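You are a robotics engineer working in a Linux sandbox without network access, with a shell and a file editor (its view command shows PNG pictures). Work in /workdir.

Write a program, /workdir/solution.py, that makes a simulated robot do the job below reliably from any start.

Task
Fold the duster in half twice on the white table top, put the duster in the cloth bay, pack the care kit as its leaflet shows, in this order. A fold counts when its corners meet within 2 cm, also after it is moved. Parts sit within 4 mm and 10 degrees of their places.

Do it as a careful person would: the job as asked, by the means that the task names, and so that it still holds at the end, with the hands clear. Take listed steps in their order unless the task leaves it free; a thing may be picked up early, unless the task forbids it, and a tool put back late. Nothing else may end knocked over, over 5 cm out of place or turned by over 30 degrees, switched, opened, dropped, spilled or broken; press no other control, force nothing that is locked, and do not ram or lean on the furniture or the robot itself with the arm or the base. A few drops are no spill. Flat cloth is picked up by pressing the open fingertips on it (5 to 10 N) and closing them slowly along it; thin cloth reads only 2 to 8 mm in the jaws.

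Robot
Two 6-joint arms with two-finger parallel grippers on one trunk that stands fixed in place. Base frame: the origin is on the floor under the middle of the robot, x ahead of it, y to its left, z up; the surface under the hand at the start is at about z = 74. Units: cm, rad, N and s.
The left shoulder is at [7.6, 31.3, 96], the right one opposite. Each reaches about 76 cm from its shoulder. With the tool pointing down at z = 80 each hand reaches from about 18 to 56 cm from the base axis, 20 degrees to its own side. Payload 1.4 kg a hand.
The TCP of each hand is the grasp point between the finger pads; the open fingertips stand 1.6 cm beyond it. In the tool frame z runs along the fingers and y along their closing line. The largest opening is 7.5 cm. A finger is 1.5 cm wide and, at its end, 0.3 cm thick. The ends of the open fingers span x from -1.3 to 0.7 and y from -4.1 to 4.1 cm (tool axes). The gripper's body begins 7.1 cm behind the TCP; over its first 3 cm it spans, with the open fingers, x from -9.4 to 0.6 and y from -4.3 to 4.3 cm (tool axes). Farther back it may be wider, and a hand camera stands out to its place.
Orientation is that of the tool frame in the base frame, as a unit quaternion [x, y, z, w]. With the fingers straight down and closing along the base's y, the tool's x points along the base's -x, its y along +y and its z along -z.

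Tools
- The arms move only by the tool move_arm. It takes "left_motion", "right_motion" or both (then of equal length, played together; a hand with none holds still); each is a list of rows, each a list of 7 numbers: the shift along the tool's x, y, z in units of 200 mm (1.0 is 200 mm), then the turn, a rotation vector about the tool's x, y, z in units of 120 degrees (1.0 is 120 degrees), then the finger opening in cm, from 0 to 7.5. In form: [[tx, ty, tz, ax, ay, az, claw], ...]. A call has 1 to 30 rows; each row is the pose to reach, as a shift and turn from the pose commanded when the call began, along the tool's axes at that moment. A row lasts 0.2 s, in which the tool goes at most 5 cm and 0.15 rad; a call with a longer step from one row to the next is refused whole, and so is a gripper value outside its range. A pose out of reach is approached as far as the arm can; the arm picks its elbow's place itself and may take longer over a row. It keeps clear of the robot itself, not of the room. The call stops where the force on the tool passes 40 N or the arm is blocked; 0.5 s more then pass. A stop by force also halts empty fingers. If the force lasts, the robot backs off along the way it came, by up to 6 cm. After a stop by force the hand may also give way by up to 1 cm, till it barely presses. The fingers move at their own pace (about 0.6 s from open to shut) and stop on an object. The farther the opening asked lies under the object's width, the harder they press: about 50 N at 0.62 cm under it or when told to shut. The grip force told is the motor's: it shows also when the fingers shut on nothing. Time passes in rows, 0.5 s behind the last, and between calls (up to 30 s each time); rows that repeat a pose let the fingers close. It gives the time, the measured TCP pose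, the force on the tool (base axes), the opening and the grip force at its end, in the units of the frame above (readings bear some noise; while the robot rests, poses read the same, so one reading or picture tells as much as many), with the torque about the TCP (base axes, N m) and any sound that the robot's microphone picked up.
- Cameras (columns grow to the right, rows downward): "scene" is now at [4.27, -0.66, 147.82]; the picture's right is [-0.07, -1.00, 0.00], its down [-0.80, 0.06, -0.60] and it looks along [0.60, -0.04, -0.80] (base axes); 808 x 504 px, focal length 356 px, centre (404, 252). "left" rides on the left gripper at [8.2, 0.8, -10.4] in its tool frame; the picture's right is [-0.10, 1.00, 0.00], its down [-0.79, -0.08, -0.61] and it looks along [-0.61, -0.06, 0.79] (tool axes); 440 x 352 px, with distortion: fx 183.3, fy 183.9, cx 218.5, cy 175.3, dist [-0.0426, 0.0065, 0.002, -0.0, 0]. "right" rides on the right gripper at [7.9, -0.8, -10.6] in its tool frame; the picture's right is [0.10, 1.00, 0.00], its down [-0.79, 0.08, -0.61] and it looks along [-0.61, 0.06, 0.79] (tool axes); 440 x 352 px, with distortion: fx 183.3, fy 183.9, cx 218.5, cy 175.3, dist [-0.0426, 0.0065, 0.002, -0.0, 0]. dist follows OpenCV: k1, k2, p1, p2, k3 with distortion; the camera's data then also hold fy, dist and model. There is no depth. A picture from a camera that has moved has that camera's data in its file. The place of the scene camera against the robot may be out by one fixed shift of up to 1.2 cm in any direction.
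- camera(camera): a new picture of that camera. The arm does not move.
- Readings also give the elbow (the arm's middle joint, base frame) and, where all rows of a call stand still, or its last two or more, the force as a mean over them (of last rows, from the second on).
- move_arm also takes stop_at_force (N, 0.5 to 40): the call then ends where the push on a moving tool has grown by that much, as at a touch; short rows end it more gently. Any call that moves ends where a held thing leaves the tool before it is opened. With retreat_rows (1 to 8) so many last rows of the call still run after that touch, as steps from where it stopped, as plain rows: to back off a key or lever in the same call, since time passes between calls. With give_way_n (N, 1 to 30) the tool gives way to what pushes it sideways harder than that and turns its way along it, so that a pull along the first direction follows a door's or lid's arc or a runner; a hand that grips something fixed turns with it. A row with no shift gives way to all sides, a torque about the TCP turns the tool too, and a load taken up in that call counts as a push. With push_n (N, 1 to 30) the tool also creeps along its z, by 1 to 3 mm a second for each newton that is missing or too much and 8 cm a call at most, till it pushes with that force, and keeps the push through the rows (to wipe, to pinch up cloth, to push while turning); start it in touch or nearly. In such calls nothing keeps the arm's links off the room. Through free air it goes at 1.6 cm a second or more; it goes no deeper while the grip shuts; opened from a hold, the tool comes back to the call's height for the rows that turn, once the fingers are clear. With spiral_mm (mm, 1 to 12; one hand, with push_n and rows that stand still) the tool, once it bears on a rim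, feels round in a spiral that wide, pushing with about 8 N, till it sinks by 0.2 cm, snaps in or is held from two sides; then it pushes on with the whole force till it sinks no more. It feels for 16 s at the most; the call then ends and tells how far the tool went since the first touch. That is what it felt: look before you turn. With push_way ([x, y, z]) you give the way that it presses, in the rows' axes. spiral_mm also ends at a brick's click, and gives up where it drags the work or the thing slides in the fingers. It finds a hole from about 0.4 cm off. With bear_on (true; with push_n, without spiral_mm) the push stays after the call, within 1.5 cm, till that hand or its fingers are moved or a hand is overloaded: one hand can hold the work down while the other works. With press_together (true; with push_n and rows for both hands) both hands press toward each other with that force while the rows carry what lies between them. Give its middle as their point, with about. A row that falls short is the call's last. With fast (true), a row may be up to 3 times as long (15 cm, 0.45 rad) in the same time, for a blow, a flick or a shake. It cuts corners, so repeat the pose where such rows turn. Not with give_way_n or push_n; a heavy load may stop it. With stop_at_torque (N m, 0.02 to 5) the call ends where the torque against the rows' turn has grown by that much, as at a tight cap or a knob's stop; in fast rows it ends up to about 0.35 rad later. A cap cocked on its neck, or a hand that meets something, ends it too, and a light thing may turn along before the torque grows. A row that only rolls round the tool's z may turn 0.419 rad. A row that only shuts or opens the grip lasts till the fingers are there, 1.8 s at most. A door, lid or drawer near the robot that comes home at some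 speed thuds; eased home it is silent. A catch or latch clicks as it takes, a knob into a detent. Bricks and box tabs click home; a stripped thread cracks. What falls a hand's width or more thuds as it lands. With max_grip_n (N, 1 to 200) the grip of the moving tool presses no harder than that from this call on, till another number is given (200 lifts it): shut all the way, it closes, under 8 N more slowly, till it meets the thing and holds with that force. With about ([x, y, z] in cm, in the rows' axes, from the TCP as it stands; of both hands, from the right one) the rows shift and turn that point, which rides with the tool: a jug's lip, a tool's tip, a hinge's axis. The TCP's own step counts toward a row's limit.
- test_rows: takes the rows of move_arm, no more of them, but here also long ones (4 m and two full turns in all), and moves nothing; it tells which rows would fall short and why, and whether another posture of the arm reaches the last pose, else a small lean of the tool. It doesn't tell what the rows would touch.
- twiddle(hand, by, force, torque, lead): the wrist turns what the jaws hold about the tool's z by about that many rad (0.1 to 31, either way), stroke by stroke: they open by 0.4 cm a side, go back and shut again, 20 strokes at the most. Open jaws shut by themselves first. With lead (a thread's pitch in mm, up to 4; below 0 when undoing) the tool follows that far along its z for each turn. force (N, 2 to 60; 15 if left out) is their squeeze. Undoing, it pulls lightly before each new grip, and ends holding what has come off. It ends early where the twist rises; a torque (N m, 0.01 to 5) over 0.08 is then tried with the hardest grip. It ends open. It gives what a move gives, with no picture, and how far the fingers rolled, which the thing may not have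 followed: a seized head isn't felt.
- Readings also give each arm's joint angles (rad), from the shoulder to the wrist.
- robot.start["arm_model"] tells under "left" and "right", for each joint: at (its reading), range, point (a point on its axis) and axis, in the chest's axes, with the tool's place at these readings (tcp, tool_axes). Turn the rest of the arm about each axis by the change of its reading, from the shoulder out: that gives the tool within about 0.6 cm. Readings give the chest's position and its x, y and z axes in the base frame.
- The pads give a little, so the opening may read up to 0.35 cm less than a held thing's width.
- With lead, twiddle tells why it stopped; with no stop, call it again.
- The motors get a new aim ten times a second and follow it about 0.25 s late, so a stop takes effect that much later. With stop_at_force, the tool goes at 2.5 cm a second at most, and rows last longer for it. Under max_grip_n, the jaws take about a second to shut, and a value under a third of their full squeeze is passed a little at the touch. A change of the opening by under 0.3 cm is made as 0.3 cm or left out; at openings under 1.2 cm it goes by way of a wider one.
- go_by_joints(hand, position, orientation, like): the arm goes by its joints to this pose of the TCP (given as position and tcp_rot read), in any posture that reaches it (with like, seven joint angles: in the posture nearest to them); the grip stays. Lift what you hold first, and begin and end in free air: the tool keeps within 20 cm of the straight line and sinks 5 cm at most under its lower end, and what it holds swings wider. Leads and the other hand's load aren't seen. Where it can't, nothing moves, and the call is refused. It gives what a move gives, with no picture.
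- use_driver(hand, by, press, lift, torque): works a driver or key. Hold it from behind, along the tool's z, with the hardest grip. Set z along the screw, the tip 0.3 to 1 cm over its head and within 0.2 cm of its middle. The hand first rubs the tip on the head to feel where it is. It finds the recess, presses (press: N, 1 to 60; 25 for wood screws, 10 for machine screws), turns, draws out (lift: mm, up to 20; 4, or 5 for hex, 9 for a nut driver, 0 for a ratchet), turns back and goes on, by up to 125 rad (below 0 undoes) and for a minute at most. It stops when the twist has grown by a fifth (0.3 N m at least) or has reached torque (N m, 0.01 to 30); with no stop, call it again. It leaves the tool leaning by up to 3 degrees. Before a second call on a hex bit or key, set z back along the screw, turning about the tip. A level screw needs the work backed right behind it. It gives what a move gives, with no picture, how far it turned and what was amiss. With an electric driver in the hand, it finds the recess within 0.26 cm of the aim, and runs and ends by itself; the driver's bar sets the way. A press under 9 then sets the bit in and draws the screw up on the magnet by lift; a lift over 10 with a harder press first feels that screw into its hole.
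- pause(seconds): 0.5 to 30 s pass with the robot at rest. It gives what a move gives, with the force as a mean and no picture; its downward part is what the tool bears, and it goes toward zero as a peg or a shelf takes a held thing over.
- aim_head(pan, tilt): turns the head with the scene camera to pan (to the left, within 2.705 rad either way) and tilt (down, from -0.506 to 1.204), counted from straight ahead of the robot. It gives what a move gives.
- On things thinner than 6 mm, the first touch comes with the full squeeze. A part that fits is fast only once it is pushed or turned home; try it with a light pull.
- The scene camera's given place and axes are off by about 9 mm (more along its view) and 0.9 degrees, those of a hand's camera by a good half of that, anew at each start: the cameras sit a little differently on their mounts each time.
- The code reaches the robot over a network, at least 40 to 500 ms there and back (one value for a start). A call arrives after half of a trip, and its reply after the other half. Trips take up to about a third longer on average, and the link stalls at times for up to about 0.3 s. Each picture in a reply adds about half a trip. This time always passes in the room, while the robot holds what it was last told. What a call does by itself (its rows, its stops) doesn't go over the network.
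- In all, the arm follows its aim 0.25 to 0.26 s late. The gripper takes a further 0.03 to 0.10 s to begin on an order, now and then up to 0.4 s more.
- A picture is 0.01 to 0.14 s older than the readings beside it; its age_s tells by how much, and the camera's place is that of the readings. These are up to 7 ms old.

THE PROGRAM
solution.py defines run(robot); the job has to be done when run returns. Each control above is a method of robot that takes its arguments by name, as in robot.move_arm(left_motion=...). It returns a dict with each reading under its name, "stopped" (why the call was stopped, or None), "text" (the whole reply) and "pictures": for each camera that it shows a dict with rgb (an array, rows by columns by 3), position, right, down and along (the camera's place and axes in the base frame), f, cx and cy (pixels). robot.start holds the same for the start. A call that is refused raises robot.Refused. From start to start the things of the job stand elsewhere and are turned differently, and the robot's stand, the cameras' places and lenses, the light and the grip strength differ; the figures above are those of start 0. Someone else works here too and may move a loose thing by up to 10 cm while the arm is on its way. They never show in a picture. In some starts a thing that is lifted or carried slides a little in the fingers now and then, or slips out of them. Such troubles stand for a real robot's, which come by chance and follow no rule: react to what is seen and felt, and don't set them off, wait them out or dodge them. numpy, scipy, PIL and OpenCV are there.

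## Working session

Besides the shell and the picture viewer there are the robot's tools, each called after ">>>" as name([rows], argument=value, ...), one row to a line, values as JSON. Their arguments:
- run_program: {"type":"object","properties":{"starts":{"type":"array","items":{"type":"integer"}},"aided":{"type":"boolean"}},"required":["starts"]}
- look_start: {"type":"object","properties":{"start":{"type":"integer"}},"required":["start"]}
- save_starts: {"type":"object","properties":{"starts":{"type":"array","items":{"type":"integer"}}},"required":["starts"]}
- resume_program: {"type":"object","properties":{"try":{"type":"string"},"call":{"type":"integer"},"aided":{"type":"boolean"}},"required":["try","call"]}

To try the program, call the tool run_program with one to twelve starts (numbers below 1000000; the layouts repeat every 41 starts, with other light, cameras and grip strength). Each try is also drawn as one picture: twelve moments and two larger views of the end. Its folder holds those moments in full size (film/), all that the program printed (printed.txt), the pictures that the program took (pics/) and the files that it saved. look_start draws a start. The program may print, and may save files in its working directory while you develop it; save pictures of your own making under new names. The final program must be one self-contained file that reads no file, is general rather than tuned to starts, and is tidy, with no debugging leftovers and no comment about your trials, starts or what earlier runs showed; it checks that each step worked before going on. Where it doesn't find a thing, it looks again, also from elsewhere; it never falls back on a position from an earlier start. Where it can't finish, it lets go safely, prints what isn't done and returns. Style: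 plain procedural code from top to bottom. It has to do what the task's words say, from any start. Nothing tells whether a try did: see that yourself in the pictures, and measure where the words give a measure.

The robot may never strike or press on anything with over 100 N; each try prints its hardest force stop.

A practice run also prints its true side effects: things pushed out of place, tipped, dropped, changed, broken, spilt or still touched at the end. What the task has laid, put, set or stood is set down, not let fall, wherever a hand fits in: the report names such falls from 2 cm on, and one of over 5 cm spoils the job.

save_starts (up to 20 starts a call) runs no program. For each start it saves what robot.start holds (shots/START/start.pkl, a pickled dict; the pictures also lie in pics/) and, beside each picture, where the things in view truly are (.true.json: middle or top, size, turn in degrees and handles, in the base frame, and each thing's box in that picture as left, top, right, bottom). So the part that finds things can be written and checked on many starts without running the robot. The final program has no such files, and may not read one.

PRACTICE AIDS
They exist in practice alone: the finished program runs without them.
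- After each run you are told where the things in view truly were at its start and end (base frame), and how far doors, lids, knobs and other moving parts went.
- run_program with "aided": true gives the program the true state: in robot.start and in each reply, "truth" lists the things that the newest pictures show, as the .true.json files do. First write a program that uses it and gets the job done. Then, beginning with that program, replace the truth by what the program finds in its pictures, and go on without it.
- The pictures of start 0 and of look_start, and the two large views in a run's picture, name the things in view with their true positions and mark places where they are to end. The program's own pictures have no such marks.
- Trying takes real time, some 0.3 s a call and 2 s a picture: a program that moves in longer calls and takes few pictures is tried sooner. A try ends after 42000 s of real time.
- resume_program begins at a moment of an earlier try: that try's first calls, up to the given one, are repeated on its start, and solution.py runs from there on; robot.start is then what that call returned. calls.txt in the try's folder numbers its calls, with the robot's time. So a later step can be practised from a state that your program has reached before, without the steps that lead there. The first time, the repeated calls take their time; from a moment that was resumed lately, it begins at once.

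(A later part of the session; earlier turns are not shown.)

View /tmp/m.png

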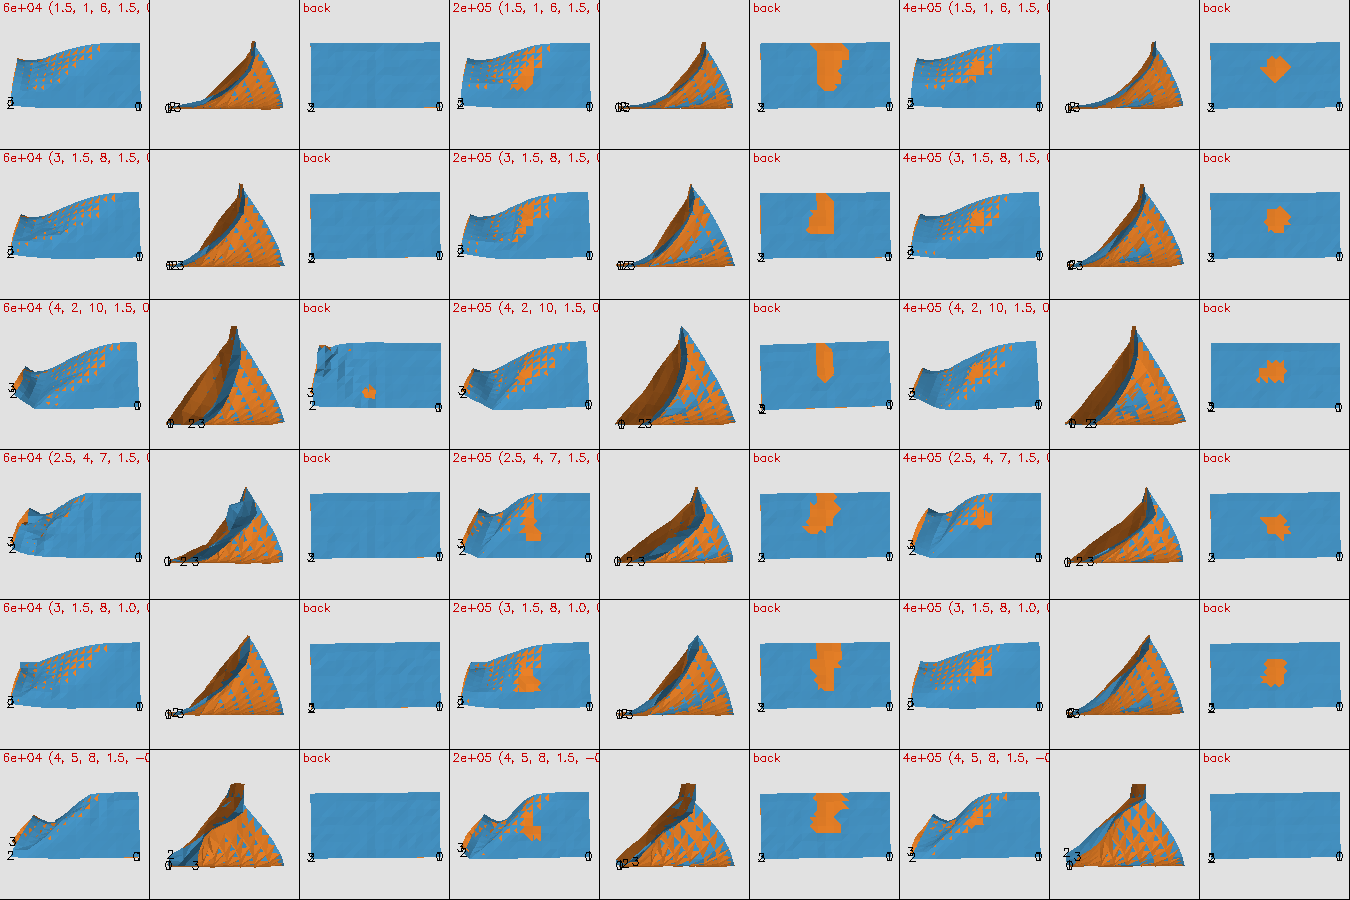

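```bash
cd /workdir/runs && for d in 10[3-9]_* 11[0-9]_* 12[0-3]_* 149_* 150_*; do echo "$d: $(grep -E 'pinch right' $d/log.txt | sed -E 's/.*(open [0-9.]+).*(gap [0-9.]+).*/\1 \2/' | tr '\n' ';') $(grep -E ' GOT|TENT crease' $d/log.txt | head -1 | cut -c8-150)"; done; for d in 124_* 125_* 128_*; do grep -B8 -E " GOTK| KGOT|ROLL" $d/log.txt | grep pinch | cut -c1-150; done | head; grep -n "def second_fold" -A42 ../dev/e_cloth_v13.py | cut -c1-170
```

```text
103_start7:  503.8    pinch right [35.22  6.33] down [-0.54 -0.95  0.21] got [0.54 0.6  0.16] gap 0.17 59.6 (0, array([9.7, 1. ])); GOT [[11.7, 13.8, 0.7], [12.1, 13.8, 0.8], [-17.1, 13.6, 0.6], [-16.4, 13.5, 2.1]] R [[-14.0, 4.9, 1.5]] L [[-59.7, -7.7, 24.4]] 7.46 0.17
104_start7:  501.6    pinch right [38.03  6.15] down [ 0.12 -0.14  0.14] got [ 0.06 -0.2   0.16] gap 0.2 46.1 (0, array([8.2, 2.9])); GOT [[11.7, 13.7, 0.6], [12.4, 13.5, 0.9], [-16.5, 14.9, 0.6], [-15.1, 9.9, 0.2]] R [[-12.1, 6.3, 1.2]] L [[-59.7, -7.7, 24.4]] 7.46 0.2
105_start7:  509.9    pinch right [32.04  6.31] down [-0.38 -0.81  0.15] got [0.26 0.45 0.13] gap 0.26 60.0 (0, array([13.1,  1.1])); GOT [[12.2, 12.8, 0.7], [12.6, 12.9, 0.8], [-16.7, 14.4, 0.4], [-16.4, 14.1, 0.4]] R [[-14.0, 1.5, 1.9]] L [[-59.8, -7.7, 24.4]] 7.46 0.26
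106_start7:  505.5    pinch right [32.34  6.29] down [-0.38 -0.77  0.12] got [0.29 0.5  0.13] gap 0.3 59.9 (0, array([12.7,  1.1])); GOT [[12.3, 12.4, 0.7], [12.7, 12.4, 0.8], [-16.5, 14.5, 0.4], [-16.2, 14.1, 0.4]] R [[-13.9, 1.8, 1.8]] L [[-59.8, -7.7, 24.4]] 7.46 0.3
107_start7:  506.3    pinch right [33.84  6.23] down [-0.35 -0.8   0.15] got [0.34 0.75 0.18] gap 0.23 55.9 (0, array([11.3,  1. ])); GOT [[11.6, 13.0, 0.7], [12.0, 13.0, 0.8], [-17.2, 12.0, 0.4], [-16.8, 13.8, 0.2]] R [[-14.1, 3.2, 1.8]] L [[-59.8, -7.7, 24.4]] 7.46 0.23
108_start7:  505.4    pinch right [33.74  6.33] down [-0.43 -0.88  0.19] got [0.44 0.67 0.17] gap 0.23 37.1 (0, array([11.4,  1. ])); GOT [[11.7, 13.2, 0.7], [12.1, 13.3, 0.8], [-17.2, 13.5, 0.5], [-16.7, 14.1, 0.5]] R [[-14.1, 3.2, 1.7]] L [[-59.8, -7.7, 24.4]] 7.46 0.23
109_start7:  504.9    pinch right [32.94  6.36] down [-0.36 -0.71  0.12] got [0.26 0.49 0.14] gap 0.26 59.9 (0, array([12.2,  1. ])); GOT [[11.9, 12.7, 0.7], [12.3, 12.8, 0.8], [-17.0, 12.9, 0.7], [-16.5, 13.7, 0.5]] R [[-14.1, 2.4, 1.8]] L [[-59.8, -7.7, 24.4]] 7.46 0.26
110_start7:  506.6    pinch right [31.94  6.41] down [-0.36 -0.79  0.14] got [0.21 0.54 0.14] gap 0.3 37.6 (0, array([13.2,  0.9])); GOT [[14.4, 14.4, 0.7], [14.8, 14.4, 0.8], [-14.5, 14.4, 0.4], [-14.2, 14.4, 0.4]] R [[-11.2, 1.7, 2.0]] L [[-56.3, -9.7, 24.4]] 7.46 0.3
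111_start7:  504.9    pinch right [33.04  6.26] down [-0.34 -0.8   0.18] got [0.3  0.66 0.15] gap 0.2 60.0 (0, array([12.2,  1.1])); GOT [[14.4, 14.4, 0.7], [14.8, 14.4, 0.8], [-14.4, 13.3, 0.5], [-13.9, 14.4, 0.4]] R [[-11.1, 3.4, 1.6]] L [[-56.7, -7.5, 24.4]] 7.46 0.2
112_start7:  508.6    pinch right [32.04  6.31] down [-0.4  -0.81  0.15] got [0.12 0.   0.12] gap 0.4 18.1 (0, array([13.1,  1.5])); GOT [[14.4, 14.4, 0.7], [14.8, 14.4, 0.8], [-14.5, 14.4, 0.5], [-14.2, 14.4, 0.6]] R [[-11.4, 2.7, 2.0]] L [[-57.6, -6.4, 24.4]] 7.46 0.4
113_start7:  509.1    pinch right [32.57  7.08] down [-0.37 -0.78  0.14] got [0.64 1.13 0.18] gap 0.17 60.0 (0, array([12.5,  0.2])); GOT [[14.4, 14.4, 0.7], [14.8, 14.4, 0.8], [-14.1, 14.2, 0.4], [-14.0, 14.4, 0.4]] R [[-12.0, 1.8, 1.7]] L [[-55.8, -11.9, 24.4]] 7.46 0.17
114_start7:  503.1    pinch right [32.57  7.18] down [-0.38 -0.79  0.12] got [0.42 0.77 0.16] gap 0.17 54.2 (0, array([12.7,  0.4])); GOT [[14.4, 14.4, 0.7], [14.8, 14.4, 0.8], [-14.0, 14.2, 0.3], [-13.9, 14.4, 0.4]] R [[-11.5, 1.9, 1.6]] 0.17
115_start7:  507.7    pinch right [33.77  7.03] down [-0.37 -0.77  0.12] got [0.45 0.69 0.23] gap 0.17 45.6 (0, array([11.4,  0.5])); GOT [[14.4, 14.4, 0.7], [14.9, 14.4, 0.8], [-14.1, 14.2, 0.5], [-13.9, 14.4, 0.5]] R [[-12.4, 4.3, 1.9]] 0.17
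116_start7:  507.7    pinch right [33.27  7.06] down [-0.4  -0.76  0.11] got [0.54 0.79 0.48] gap 0.17 50.8 (0, array([12. ,  0.6])); GOT [[14.4, 14.4, 0.7], [14.8, 14.4, 0.8], [-14.1, 14.0, 0.3], [-13.9, 14.4, 0.4]] R [[-12.4, 3.5, 2.0]] 0.17
117_start7:  504.1    pinch right [33.27  7.06] down [-0.36 -0.79  0.11] got [0.5  0.84 0.18] gap 0.17 60.2 (0, array([11.8,  0.3])); GOT [[14.4, 14.4, 0.7], [14.9, 14.4, 0.8], [-14.4, 14.9, 0.5], [-14.1, 14.4, 1.0]] R [[-12.5, 3.5, 1.6]] 0.17
118_start7:  541.2    pinch right [26.88 -5.14] down [0.28 0.28 0.14] got [1.22 0.63 0.44] gap 0.17 6.7 (3, array([ 4.5, 13. ])); GOT [[12.4, 14.9, 0.7], [12.8, 14.9, 0.8], [-15.3, 13.6, 2.3], [-11.2, 14.1, 7.3]] R [[-11.3, 0.9, 5.7]] 0.17
119_start7:  538.8    pinch right [27.12 -4.48] down [0.25 0.33 0.12] got [1.84 1.78 0.47] gap 0.2 50.3 (3, array([ 2.8, 10.4])); GOT [[13.1, 14.3, 0.7], [13.5, 14.2, 0.8], [-15.2, 12.5, 1.0], [-9.9, 13.4, 7.5]] R [[-9.9, 3.8, 5.9]] 0.2
120_start7:  509.3    pinch right [32.77  7.07] down [-0.38 -0.81  0.14] got [0.92 1.34 0.32] gap 0.17 59.8 (0, array([12.,  0.])); GOT [[14.4, 14.4, 0.7], [14.8, 14.4, 0.8], [-14.4, 14.1, 0.3], [-14.0, 14.4, 0.4]] R [[-12.0, 2.0, 1.6]] 0.17
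121_start7:  509.3    pinch right [32.77  7.07] down [-0.38 -0.81  0.14] got [0.92 1.34 0.32] gap 0.17 59.8 (0, array([12.,  0.])); GOT [[14.4, 14.4, 0.7], [14.8, 14.4, 0.8], [-14.4, 14.1, 0.3], [-14.0, 14.4, 0.4]] R [[-12.0, 2.0, 1.6]] 0.17
122_start7:  504.3    pinch right [32.47  7.09] down [-0.34 -0.78  0.13] got [0.35 0.72 0.21] gap 0.17 52.8 (0, array([13. ,  0.7])); GOT [[14.4, 14.4, 0.7], [14.8, 14.5, 0.8], [-14.0, 14.4, 0.3], [-14.0, 14.4, 0.4]] R [[-11.8, 2.0, 1.7]] 0.17
123_start7:  503.3    pinch right [32.47  7.09] down [-0.38 -0.83  0.11] got [0.45 0.84 0.18] gap 0.17 60.1 (0, array([12.9,  0.6])); GOT [[14.4, 14.4, 0.7], [14.8, 14.4, 0.8], [-14.0, 14.5, 0.3], [-14.0, 14.4, 0.4]] R [[-11.7, 2.1, 1.4]] 0.17
149_start14: open 3.7 gap 0.0;open 4.5 gap 0.22;open 6.2 gap 0.26; TENT crease top/bottom [[-0.8, -0.0, 0.3], [-0.5, -3.3, 0.7]] tipz 0.53 K [2.7 9.2 2.4] F 1.1 5.29 0.22 far [55.4  2.4 74.1]
150_start14: open 3.7 gap 0.0;open 4.5 gap 0.22; 
688:def second_fold(outline):
689-    """Folds the strip into a square. The left hand takes its right end at the crease, where both layers hang together,
690-    and rolls it over in a low arc, so that the loose corners fall on the right side."""
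691-    middle, angle, length, width = rectangle_of(outline)
692-    along = heading(angle) * np.sign(math.sin(angle))
693-    corner = {"tip": middle - along * length / 2 + left_of(along) * width / 2, "inward": unit(along - left_of(along))}
694-    hold = corner_hold("left", corner, 1, 0.15, CREASE_INSET, (SHALLOW - OUTSIDE) / 2)
695-    if hold is None:
696-        raise LostHold
697-    corner = take_up({"left": hold}, SHALLOW + OUTSIDE, layers=2)["left"]["corner"]
698-    samples2("got", middle + left_of(along) * width / 2, along)  # DEV
699-    end = corner["tip"] + along * CLOTH
700-    carry_cloth({"left": rolling(end, along, ROLLING)}, 1.2)
701-    samples2("arc")  # DEV
702-    far = corner_in(look("left"), {"tip": end, "inward": unit(-along - left_of(along))}, 3.5, CLOTH_Z + 0.3)
703-    end = far["tip"] if far else end
704-    carry_cloth({"left": rolling(end, along, [(2.4, 2.6, 0.3), (0.3, 1.1, 0.45), (0.3, 1.1, 0.45)])}, 1.2)
705-    samples2("down"); print("   tip-end", (tip_of("left")[:2] - end) @ np.array([along, -left_of(along)]).T)  # DEV
706-    p, R = S["aim"]["left"]
707-    play([{"left": (p + at(along * 0.2, 0.25) * opening, R, opening)} for opening in (0.7, 1.4, 2.2, 3.0, 4.0, 5.0, 5.0)])
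708-    travel({"left": [raised(S["aim"]["left"], 4.0)]}, 2.0)
709-    S["folds"], S["open corner"] = 2, angle_of(along) - math.pi / 4
710-    samples2("released")  # DEV
711-    return end, along
712-
713-
714-def square_up(end, along):
715-    """Hangs the folded duster by its first crease, which runs along to end, so that the loose layers fall straight,
716-    and lays it down again with them trailing."""
717-    corners = {"left": {"tip": end, "inward": unit(-along - left_of(along))},
718-               "right": {"tip": end - along * CLOTH / 2, "inward": unit(along - left_of(along))}}
719-    depth = S.get("depth", 4.4)
720-    holds = {hand: corner_hold(hand, corner, SIDE[hand], pitch_for(10.5), 1.7, (depth - OUTSIDE) / 2)
721-             for hand, corner in corners.items()}
722-    if not all(holds.values()):
723-        raise LostHold
724-    take_up(holds, depth + OUTSIDE, 7, 4)
725-    samples3("got")  # DEV
726-    span, here = norm(between_hands()), (tip_of("left") + tip_of("right"))[:2] / 2
727-    end = np.array([max(42.0, S["zone"][0] + 15), S["zone"][1] + 2])
728-    carry_cloth(facing(here, -left_of(along), span, [(-4, 10), (-8, 17)]), 2.0)
729-    carry_cloth(facing(end, heading(0), span, [(0, 17)]), 2.0)
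730-    samples3("hung")  # DEV
```

```bash
cd /workdir/runs && grep -l "open 3\.[0-9]" 1[2-4][0-9]_*/log.txt | while read f; do echo "== $f"; grep -A3 -E "pinch .* open (3\.[0-9])" $f | grep -E "pinch|GOT" | cut -c1-190 | head -4; done 2>/dev/null | head -60; grep -h -B1 "is_strip" 16[345]_*/log.txt | grep -E "top " | sed -E 's/.*\]\], ([0-9.]+), ([0-9.]+)\).*/\2/' | tr '\n' ' '
```

```text
== 137_start14/log.txt
 455.6    pinch right [26.48 -4.5 ] open 3.6 down [-0.27 -0.42 -0.36] got [ 0.83 -0.18 -0.36] gap 0.04 (3, [2.1, 13.6, -2.5])
== 149_start14/log.txt
 458.8    pinch right [28.06 -4.79] open 3.7 down [ 0.03 -0.15 -0.26] got [ 0.6   0.92 -0.15] gap 0.0 (3, [0.1, 10.7, -2.1])
77.2 75.7 75.9 75.9 75.9 75.9 75.1 75.8 76.0 76.0 76.4 74.8 75.9 75.4 77.1 75.4 75.1 76.2 75.7 74.9 74.9 
```

```bash
cd /workdir/dev && sed -n 1,330p d_parts.py
```

```text
# ---------------------------------------------------------------- what stands where

SEEN = 0.3


def find_table(view):
    """The middle of the table top: its outline is tried round about the caddy and the duster."""
    spots = grid(S["caddy"][0][:2] + [0, 18], S["caddy"][0][:2] + [26, 46], 0.5)
    return best_pose(TABLE, [view], spots, TABLE_Z, [np.eye(3)])[1][0][:2]


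def block(low, high):
    """An obstacle (pose, half sizes, is round) that is square to the base frame."""
    low, high = np.array(low, float), np.array(high, float)
    return ((low + high) / 2, np.eye(3)), (high - low) / 2, False


def obstacles(without=()):
    """Everything that a hand has to keep off, by name."""
    x, y = S["table"]
    things = {name: (pose, PARTS[name]["size"] / 2, PARTS[name]["round"]) for name, pose in S["parts"].items()}
    things["caddy"] = (raised(S["caddy"], 1.55), np.append(CADDY_HALF, 1.55), False)
    things["bay"] = (chain(S["caddy"], (np.array([BAY_X, 0, 2.0]), np.eye(3))), np.array([11.0, 11.0, 2.0]), False)
    things["plate"] = block((-20, -PLATE[1], 78), PLATE - [0.5, 0, 0.5])
    things["leaflet"] = block((x + 8, y - 54, 70), (x + 34, y + 1, 101))
    things["next table"] = block((0, y + 61, 70), (x + 40, y + 120, 78))
    if S["duster"] is not None:
        things["duster"] = S["duster"]
    return {name: thing for name, thing in things.items() if name not in without}


def distances(points, thing):
    (p, R), half, is_round = thing
    q = (points - p) @ R
    over = np.abs(q) - half
    if is_round:
        over = np.stack([np.hypot(q[..., 0], q[..., 1]) - half[0], over[..., 2]], -1)
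    return np.linalg.norm(np.maximum(over, 0), axis=-1) + np.minimum(over.max(-1), 0)


def clearance(points, things):
    return min(float(distances(points, thing).min()) for thing in things.values())


def hand_points(opening):
    """Points on the fingers, the gripper's body and its camera, in tool axes."""
    body = [[-4.4 + 5 * math.cos(a), 5 * math.sin(a), z] for a in np.arange(10) * math.pi / 5
            for z in (-7.1, -10.0, -14.0, -18.0)]
    rail = [[x, y, -7.1] for x in (0.6, -2.0, -4.5, -7.0) for y in np.linspace(-7, 7, 7)]
    camera = [[8.6 + x, y, -11.4 + z] for x in (-1.7, 1.7) for y in (-2.2, 0, 2.2) for z in (-1.7, 1.7)]
    return np.vstack([finger_points(opening, 1), finger_points(opening, -1), body, rail, camera, [[4.0, 0, -11.0]]])


def placed(points, pose):
    return pose[0] + points @ pose[1].T


def table_spots(step, border):
    x, y = S["table"]
    return grid((max(x - 34 + border, 17), y - 59 + border), (x + 34 - border, y + 59 - border), step)


def is_upright(pose):
    return pose[1][2, 2] > 0.95


def search_part(name, views, near=None, stands=False):
    """Looks for the part in these pictures wherever nothing else is known to be. Gives its support and pose."""
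    spots = table_spots(0.5, 1.5)
    if near is not None:
        spots = spots[np.linalg.norm(spots - near[:2], axis=1) < 6]
    places = np.column_stack([spots, np.full(len(spots), TABLE_Z + 1)])
    things = obstacles((name, "duster", "plate", "caddy", "bay"))
    free = np.min([distances(places, thing) - 2 * (key == "leaflet") for key, thing in things.items()], 0) > 0.3
    x, y, _ = ((places - S["caddy"][0]) @ S["caddy"][1]).T
    on_caddy = (np.abs(x) < CADDY_HALF[0]) & (np.abs(y) < CADDY_HALF[1])
    levels = [(TABLE_Z, ~on_caddy)]
    if not stands:
        levels += [(TABLE_Z + FOAM_Z, on_caddy & (x < BAY_X - BAY_HALF)), (TABLE_Z + 0.9, on_caddy & (x > BAY_X - BAY_HALF))]
    found = [(0.0, None)]
    for level, there in levels:
        for fallen in (False,) if stands else (False, True):
            if (free & there).any():
                score, pose = find_part(name, views, spots[free & there], level, fallen)
                found.append((score - 0.04 * fallen - 0.1 * (level > TABLE_Z), pose))
    print("search", name, len(views), *["%.2f %s" % (a, b[0].round(1)) for a, b in found if b and a > 0.2], S["truth"].get(TN[name], {}).get("centre"))  # DEV
    return max(found, key=lambda pair: pair[0])


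def overviews(spot, hand=None):
    """Two pictures of the spot by a hand's camera, from well above everything and from either side."""
    hand, views = hand or ("left" if spot[1] > -5 else "right"), []
    park(other_hand(hand))
    for side in (-0.4, 0.4):
        reach = np.clip(norm(spot[:2] - BASE[hand][:2]) - 4, 24, 42)
        p = at(BASE[hand][:2] + reach * heading(bearing(hand, spot) - side / 2), 93.0)
        p[0] = max(p[0], 27.0)
        here = S["aim"][hand]
        travel({hand: [with_room(hand, raised(here, max(0.0, 93 - here[0][2]))),
                       (p, tool(bearing(hand, spot) + side, 0.1 if reach > 30 else -0.1))]})
        views.append(look(hand))
    return views


def locate(name):
    """Finds a part that is not where it was thought to be: from the head, then from close by with a hand's camera."""
    last = S["parts"].pop(name, None)
    park("left", "right")
    views = [look("scene")]
    middle = at(S["table"] + [-10, 25], TABLE_Z)
    spots = [None, S.pop("lost at", middle if last is None else last[0]), middle, middle - [0, 35, 0],
             middle + [-14, 12, 0], S["caddy"][0], middle + [22, 10, 0]]
    for spot in spots:
        if spot is not None:
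            views += overviews(spot)
        score, pose = search_part(name, views)
        if score > 0.25:
            close = overviews(pose[0])
            score, pose = search_part(name, views[:1] + close, pose[0])
            if score > 0.42:
                S["parts"][name] = pose
                return
            views += close
    raise Failed(f"the part '{name}' is not to be found")


def check_parts():
    """Looks whether the loose parts still stand where they were, and finds those again that have been moved."""
    view = look("scene")
    for name, (p, R) in list(S["parts"].items()):
        places = np.column_stack([grid(p[:2] - 1.2, p[:2] + 1.2, 0.3), np.full(81, p[2])])
        score = float(support(PARTS[name], [view], places, R).max())
        before, at_the_time = S["shown"].get(name, (0.0, p))
        S["shown"][name] = (score, p)
        if name not in S["packed"] and score < 0.4 * before and norm(p - at_the_time) < 0.5:
            print("moved?", name, score, before)  # DEV
            del S["shown"][name]
            locate(name)


# ---------------------------------------------------------------- planning a part's move

GRIP_HEIGHT = {"pot": 5.2, "tin": 4.65, "bottle": 6.2, "cork": 6.0, **{stick: 5.7 for stick in STICKS}}


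def grasp_of(name, pitch, crosswise):
    """The tool's pose in the part's frame, and how wide the part is between the fingers.
    At full stretch only the fingertips take it."""
    size, R = PARTS[name]["size"], tool(math.pi / 2 * crosswise, pitch)
    short = 0.22 * size[crosswise] * (pitch > 1.0)
    pad = at(-short * heading(math.pi / 2 * crosswise), GRIP_HEIGHT[name] - 1.0 - size[2] / 2)
    return (pad - R @ [-0.3, 0, 1.0], R), size[1 - crosswise]


def variants(name, pose):
    """The poses in which the part looks the same."""
    count = 24 if PARTS[name]["round"] else 2 if name == "cork" else 4
    ends = [pose] if PARTS[name]["round"] or is_upright(pose) else [pose, (pose[0], pose[1] @ rot([math.pi, 0, 0]))]
    return [turned(end, 2 * math.pi * k / count) for end in ends for k in range(count)]


def tool_on(pose, grasp):
    """The tool's pose for this grasp of a part at pose, with the fingertips kept off the table."""
    held_at = chain(pose, grasp)
    return raised(held_at, max(0.0, TABLE_Z + 0.35 - placed(finger_points(2, 1), held_at)[:, 2].min()))


def behind_plate(held_at, point):
    """Whether the robot's plate hides the point from the camera of a hand at this pose."""
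    eye = placed(np.array([8.0, 0, -10.5]), held_at)
    x, y, _ = eye + (point - eye) * (eye[2] - PLATE[2]) / (eye[2] - point[2])
    return eye[2] > PLATE[2] and x < PLATE[0] + 1.2 and abs(y) < PLATE[1]


def easiest(hand, options, grasp, opening, things, limit=math.inf):
    """Of (cost, part's pose) options the cheapest at which the hand can hold the part, clear of everything."""
    ranked = []
    for cost, pose in options:
        held_at = tool_on(pose, grasp)
        q = motor_joints(hand, *held_at)
        spare = min((q - LOW).min(), (HIGH - q).min())
        if spare > 0.04 and abs(held_at[1][2, 1]) < 0.15:
            ranked.append((cost + 0.25 * abs(q[5]) + 0.3 * abs(q[4]) + 2 * max(0.0, 0.3 - spare), pose, held_at))
    best, points = None, hand_points(opening)
    for cost, pose, held_at in sorted(ranked, key=lambda entry: entry[0]):
        if cost >= limit:
            break
        cloud = placed(points, held_at)
        room = min(clearance(cloud, things), cloud[:, 2].min() - TABLE_Z + 0.5)
        cost += 0.8 * max(0.0, 1.5 - room)
        cost += 0.4 * behind_plate(held_at, pose[0] - 2 * UP)
        if room > 0.3 and cost < limit and has_room(hand, held_at):
            best, limit = (cost, pose), cost
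    return best


def plan_move(hand, name, goals, pitches, without=()):
    """The best way for a hand to take the part and set it at one of the (cost, pose) goals, or None."""
    things, best = obstacles((name, "duster", *without)), None
    starts = [(0.0, pose) for pose in variants(name, S["parts"][name])]
    if PARTS[name]["round"] and is_upright(starts[0][1]):
        starts.append((0.0, (starts[0][1][0], rot([0, 0, bearing(hand, starts[0][1][0])]))))
    for pitch in sorted(np.radians(pitches), key=abs):
        for crosswise in (0, 1) if name == "cork" else (0,):
            grasp, width = grasp_of(name, pitch, crosswise)
            limit = (best["cost"] if best else math.inf) - abs(pitch)
            start = easiest(hand, starts, grasp, min(width + 2.0, OPEN), things, limit)
            goal = start and easiest(hand, goals, grasp, width + 0.8, things, limit - start[0])
            if goal:
                best = {"hand": hand, "name": name, "cost": abs(pitch) + start[0] + goal[0], "grasp": grasp,
                        "width": width, "start": start[1], "goal": goal[1], "pitch": pitch}
    return best


def standing_places(name, hand, wanted, allowed):
    """(cost, pose) for standing the part on free table at one of the allowed spots, cheaper near wanted."""
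    spots = table_spots(2.0, 5.5)
    spots = spots[allowed(spots) & (spots[:, 0] > 27) & (np.linalg.norm(spots - BASE[hand][:2], axis=1) < 56)]
    places = np.column_stack([spots, np.full(len(spots), TABLE_Z + 2)])
    room = np.min([distances(places, thing) for thing in obstacles((name,)).values()], 0) - PARTS[name]["size"][0] / 2
    costs = np.where(room > 2.5, 0.06 * np.linalg.norm(spots - wanted, axis=1) + 0.3 * np.maximum(0, 6 - room), np.inf)
    order = [i for i in np.argsort(costs) if np.isfinite(costs[i])]
    z = TABLE_Z + PARTS[name]["size"][2] / 2
    return [(costs[i], (at(spots[i], z), rot([0, 0, bearing(hand, spots[i]) + turn])))
            for i in order[:10] + order[10::12] for turn in (0, 0.75, -0.75, math.pi / 2, -math.pi / 2)]


# ---------------------------------------------------------------- moving a part

def way_over(hand, goal, load=None):
    """The hand's way to goal: empty over the top of everything, with a load (its points) as low as is safe."""
    points, things = hand_points(S["grip"][hand]), obstacles()
    points = points if load is None else np.vstack([points, load])
    ends = (S["aim"][hand], goal)
    for level in np.arange(TABLE_Z + (13 if load is None else 2.5), TABLE_Z + 15, 1.5):
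        way = [raised(pose, max(0.0, level - placed(points, pose)[:, 2].min())) for pose in ends]
        way[1:1] = [(at([30, pose[0][1]], pose[0][2]), pose[1]) for pose in way
                    if pose[0][0] < 29 and abs(pose[0][1]) < 48 and norm(goal[0][:2] - ends[0][0][:2]) > 6]
        frames = frames_along({hand: way}, 2.0)[len(frames_along({hand: way[:1]}, 2.0)):]
        if all(clearance(placed(points, frame[hand][:2]), things) > 1.4 for frame in frames):
            break
    return [raised(ends[0], 1.0), with_room(hand, way[0]), *way[1:-1], with_room(hand, way[-1]), goal]


def go_over(hand, goal, load=None):
    return travel({hand: way_over(hand, goal, load)})


def settle(hand, goal, step=2.0):
    """Moves to goal and takes up once what the soft joints leave between the command and the pose."""
    whole = straight(hand, *goal, step=step)
    behind = goal[0] - S["pose"][hand][0]
    if whole and 0.12 < norm(behind) < 1.0:
        whole = straight(hand, goal[0] + behind, goal[1])
    return whole


def closer_look(name, view, pose, radius):
    """The part's pose in a hand's picture if it still rests the same way near pose, or is hidden there; else None."""
    shape = PARTS[name]
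    if behind_plate(view["tool"], pose[0]):
        return pose
    turns = [0.0] if shape["round"] and is_upright(pose) else np.arange(-0.3, 0.31, 0.15)
    score, found = best_pose(shape, [view], grid(pose[0][:2] - radius, pose[0][:2] + radius, 0.2), pose[0][2],
                             [rot([0, 0, turn]) @ pose[1] for turn in turns], shaded=True)
    keep(view, name + "_look", shapes=[(shape, found)] if found else [])  # DEV
    print("look", name, "%.2f" % score, found and found[0] - pose[0], S["truth"].get(TN[name], {}).get("centre"))  # DEV
    return found if score > SEEN else None


def take(plan):
    """Grips the part as planned. Gives its pose in the tool's frame, or None if it was not there or not gripped."""
    hand, name, grasp, pose = plan["hand"], plan["name"], plan["grasp"], plan["start"]
    S["grip"][hand] = min(plan["width"] + 2.0, OPEN)
    top = placed(PARTS[name]["edges"][0], pose)[:, 2].max()
    above = top + 1.0 - placed(finger_points(2, 1), tool_on(pose, grasp))[:, 2].min()
    if not go_over(hand, raised(tool_on(pose, grasp), above)):
        return None
    for radius, height in ((1.6, above), (0.6, 0.0)):
        seen = closer_look(name, look(hand), pose, radius)
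        if seen is None:
            straight(hand, *raised(S["aim"][hand], above - height))
            return None
        pose = S["parts"][name] = seen
        goal = tool_on(pose, grasp)
        if height and norm(goal[0][:2] - S["pose"][hand][0][:2]) > 0.3:
            straight(hand, *raised(goal, height))
        if (height or norm(goal[0] - S["pose"][hand][0]) > 0.15) and not settle(hand, goal):
            straight(hand, *raised(S["aim"][hand], above))
            return None
    set_grip([hand], [plan["width"] + 0.8, plan["width"] + 0.3, 0.0, 0.0])
    st(hand, "gripped")  # DEV
    if not holds(plan):
        let_go_of(plan)
        return None
    view = look(hand)
    return in_hand(plan, view, centred(name, chain(inverse(view["tool"]), pose)))


def centred(name, held):
    """The part's pose in the tool's frame once the pads have centred and squared it."""
    p, R = held
    closing = R[1] * [1, 1, 0] if PARTS[name]["round"] else np.round(R[1])
    return p * [1, 0, 1], rot(np.cross(R @ unit(closing), [0, 1, 0])) @ R


def holds(plan):
    return abs(gap(plan["hand"]) - plan["width"]) < 0.7


def let_go_of(plan, by=1.6):
    """Opens the fingers and lifts them clear of the part."""
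    hand = plan["hand"]
    set_grip([hand], [min(plan["width"] + extra, OPEN) for extra in (0.3, by, by)])
    travel({hand: [raised(S["aim"][hand], 4.0 if plan["name"] != "bottle" else 8.0)]}, step=2.0)


def in_hand(plan, view, held):
    """The part's pose in the tool's frame as this picture shows it; it can slide or swing between the pads."""
    shape, down = PARTS[plan["name"]], -view["tool"][1][2] * [1, 0, 1]
    views = [dict(unhidden(view, placed(held[0], view["tool"])), pose=S["fix"][plan["hand"]]["mount"])]
    slides = np.array([down * slide + [x, 0, 0] for x, slide in grid((-0.15, 0.0), (0.15, 1.8), 0.15)])
    best = (float(support(shape, views, held[0][None], held[1], shaded=True)[0]) + 0.08, held)
    for swing in (0.0, -0.06, 0.06, -0.13, 0.13, -0.22, 0.22):
        p, R = chain((TIP / 2, rot([0, swing, 0])), (held[0] - TIP / 2, held[1]))
        scores = support(shape, views, p + slides, R, shaded=True) - 0.1 * np.linalg.norm(slides, axis=1)
        p, R = fit_pose(shape, views, (p + slides[scores.argmax()], R), [0.06, 0.02, 0.1, 0, 0.02, 0.005], (2, 1.5))
        score = support(shape, views, p[None], R, shaded=True)[0] - 0.12 * norm(p - held[0]) - 0.6 * abs(swing)
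```

```bash
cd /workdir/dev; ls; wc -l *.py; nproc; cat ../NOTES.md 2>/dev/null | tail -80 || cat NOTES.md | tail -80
```

```text
NOTES.md
a_core.py
a_core_v7.py
b.sh
b_cal.py
build.py
c_see.py
cl0.py
cl1.py
cl2.py
core0.py
core1.py
crop.py
d_parts.py
dbg0.py
dbg1.py
dbg2.py
dbg3.py
dbg4.py
dz.py
e1.py
e10.py
e11.py
e2.py
e3.py
e4.py
e5.py
e6.py
e7.py
e8.py
e9.py
e_cloth.py
e_cloth_old.py
e_cloth_v10.py
e_cloth_v11.py
e_cloth_v12.py
e_cloth_v13.py
e_cloth_v14.py
e_cloth_v14b.py
e_cloth_v15.py
e_cloth_v2.py
e_cloth_v3.py
e_cloth_v4.py
e_cloth_v5.py
e_cloth_v6.py
e_cloth_v7.py
e_cloth_v8.py
e_cloth_v9.py
ed.py
f1.py
f2.py
f_run.py
f_run_v15.py
g0.py
g1.py
g2.py
g3.py
g4.py
g5.py
h0.py
h1.py
h2.py
h3.py
h4.py
i0.py
j0.py
j1.py
j2.py
j3.py
j4.py
j5.py
j6.py
j7.py
j8.py
j9.py
k1.py
k10.py
k11.py
k12.py
k2.py
k3.py
k4.py
k5.py
k6.py
k7.py
k8.py
k9.py
l0.py
l1.py
l2.py
last.sh
lg.sh
m0.py
m1.py
m16.py
m2.py
m3.py
mk.sh
mm.py
mock.py
multi.py
n1.py
n10.py
n11.py
n2.py
n3.py
n4.py
n5.py
n6.py
n7.py
n8.py
n9.py
p1.py
p10.py
p11.py
p12.py
p2.py
p3.py
p4.py
p5.py
p6.py
p7.py
p8.py
p9.py
q0.py
q1.py
q2.py
r.sh
s2.py
s3.py
s4.py
sel.py
show.py
st.py
sum.sh
t10.py
t11.py
t12.py
t13.py
t14.py
t15.py
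t16.py
t2.py
t3.py
t4.py
t5.py
t6.py
t7.py
t8.py
t9.py
t_ik.py
tops.py
u0.py
v1.py
v2.py
vis0.py
vv.py
w1.py
w2.py
w3.py
w4.py
z3.py
zoom.py
zz.py
   406 a_core.py
   394 a_core_v7.py
   155 b_cal.py
    10 build.py
   304 c_see.py
    37 cl0.py
   193 cl1.py
   151 cl2.py
   152 core0.py
   268 core1.py
    11 crop.py
   670 d_parts.py
    32 dbg0.py
    39 dbg1.py
    44 dbg2.py
    83 dbg3.py
    70 dbg4.py
     7 dz.py
    37 e1.py
    18 e10.py
    18 e11.py
    14 e2.py
     8 e3.py
     7 e4.py
    27 e5.py
    21 e6.py
    31 e7.py
    18 e8.py
    29 e9.py
   934 e_cloth.py
   317 e_cloth_old.py
   843 e_cloth_v10.py
   789 e_cloth_v11.py
   789 e_cloth_v12.py
   837 e_cloth_v13.py
   862 e_cloth_v14.py
   860 e_cloth_v14b.py
   887 e_cloth_v15.py
   512 e_cloth_v2.py
   431 e_cloth_v3.py
   607 e_cloth_v4.py
   726 e_cloth_v5.py
   753 e_cloth_v6.py
   749 e_cloth_v7.py
   784 e_cloth_v8.py
   830 e_cloth_v9.py
     8 ed.py
    48 f1.py
    57 f2.py
   109 f_run.py
    56 f_run_v15.py
     9 g0.py
    31 g1.py
    23 g2.py
    19 g3.py
     7 g4.py
    45 g5.py
   133 h0.py
    12 h1.py
     8 h2.py
     6 h3.py
     5 h4.py
    65 i0.py
    20 j0.py
     5 j1.py
    42 j2.py
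    17 j3.py
     9 j4.py
    16 j5.py
    38 j6.py
    33 j7.py
     4 j8.py
    48 j9.py
    29 k1.py
    16 k10.py
    26 k11.py
    23 k12.py
    75 k2.py
    17 k3.py
    15 k4.py
    30 k5.py
    36 k6.py
    43 k7.py
    30 k8.py
    49 k9.py
    13 l0.py
    38 l1.py
    25 l2.py
    46 m0.py
     8 m1.py
    11 m16.py
    19 m2.py
    15 m3.py
    16 mm.py
    44 mock.py
    15 multi.py
    68 n1.py
    27 n10.py
    42 n11.py
    61 n2.py
    41 n3.py
    56 n4.py
    65 n5.py
    44 n6.py
    45 n7.py
    38 n8.py
    27 n9.py
    20 p1.py
    18 p10.py
    19 p11.py
    18 p12.py
    44 p2.py
    19 p3.py
     9 p4.py
    12 p5.py
    20 p6.py
    28 p7.py
    12 p8.py
    14 p9.py
    26 q0.py
    14 q1.py
    18 q2.py
    19 s2.py
    20 s3.py
    15 s4.py
    19 sel.py
    19 show.py
    17 st.py
    11 t10.py
    14 t11.py
    13 t12.py
     5 t13.py
    18 t14.py
    14 t15.py
    28 t16.py
    19 t2.py
    70 t3.py
    39 t4.py
    20 t5.py
    42 t6.py
    23 t7.py
    20 t8.py
    13 t9.py
     5 t_ik.py
    21 tops.py
    46 u0.py
    31 v1.py
    36 v2.py
    37 vis0.py
    12 vv.py
     8 w1.py
    11 w2.py
    22 w3.py
    15 w4.py
    15 z3.py
     9 zoom.py
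    15 zz.py
 18822 total
2
```

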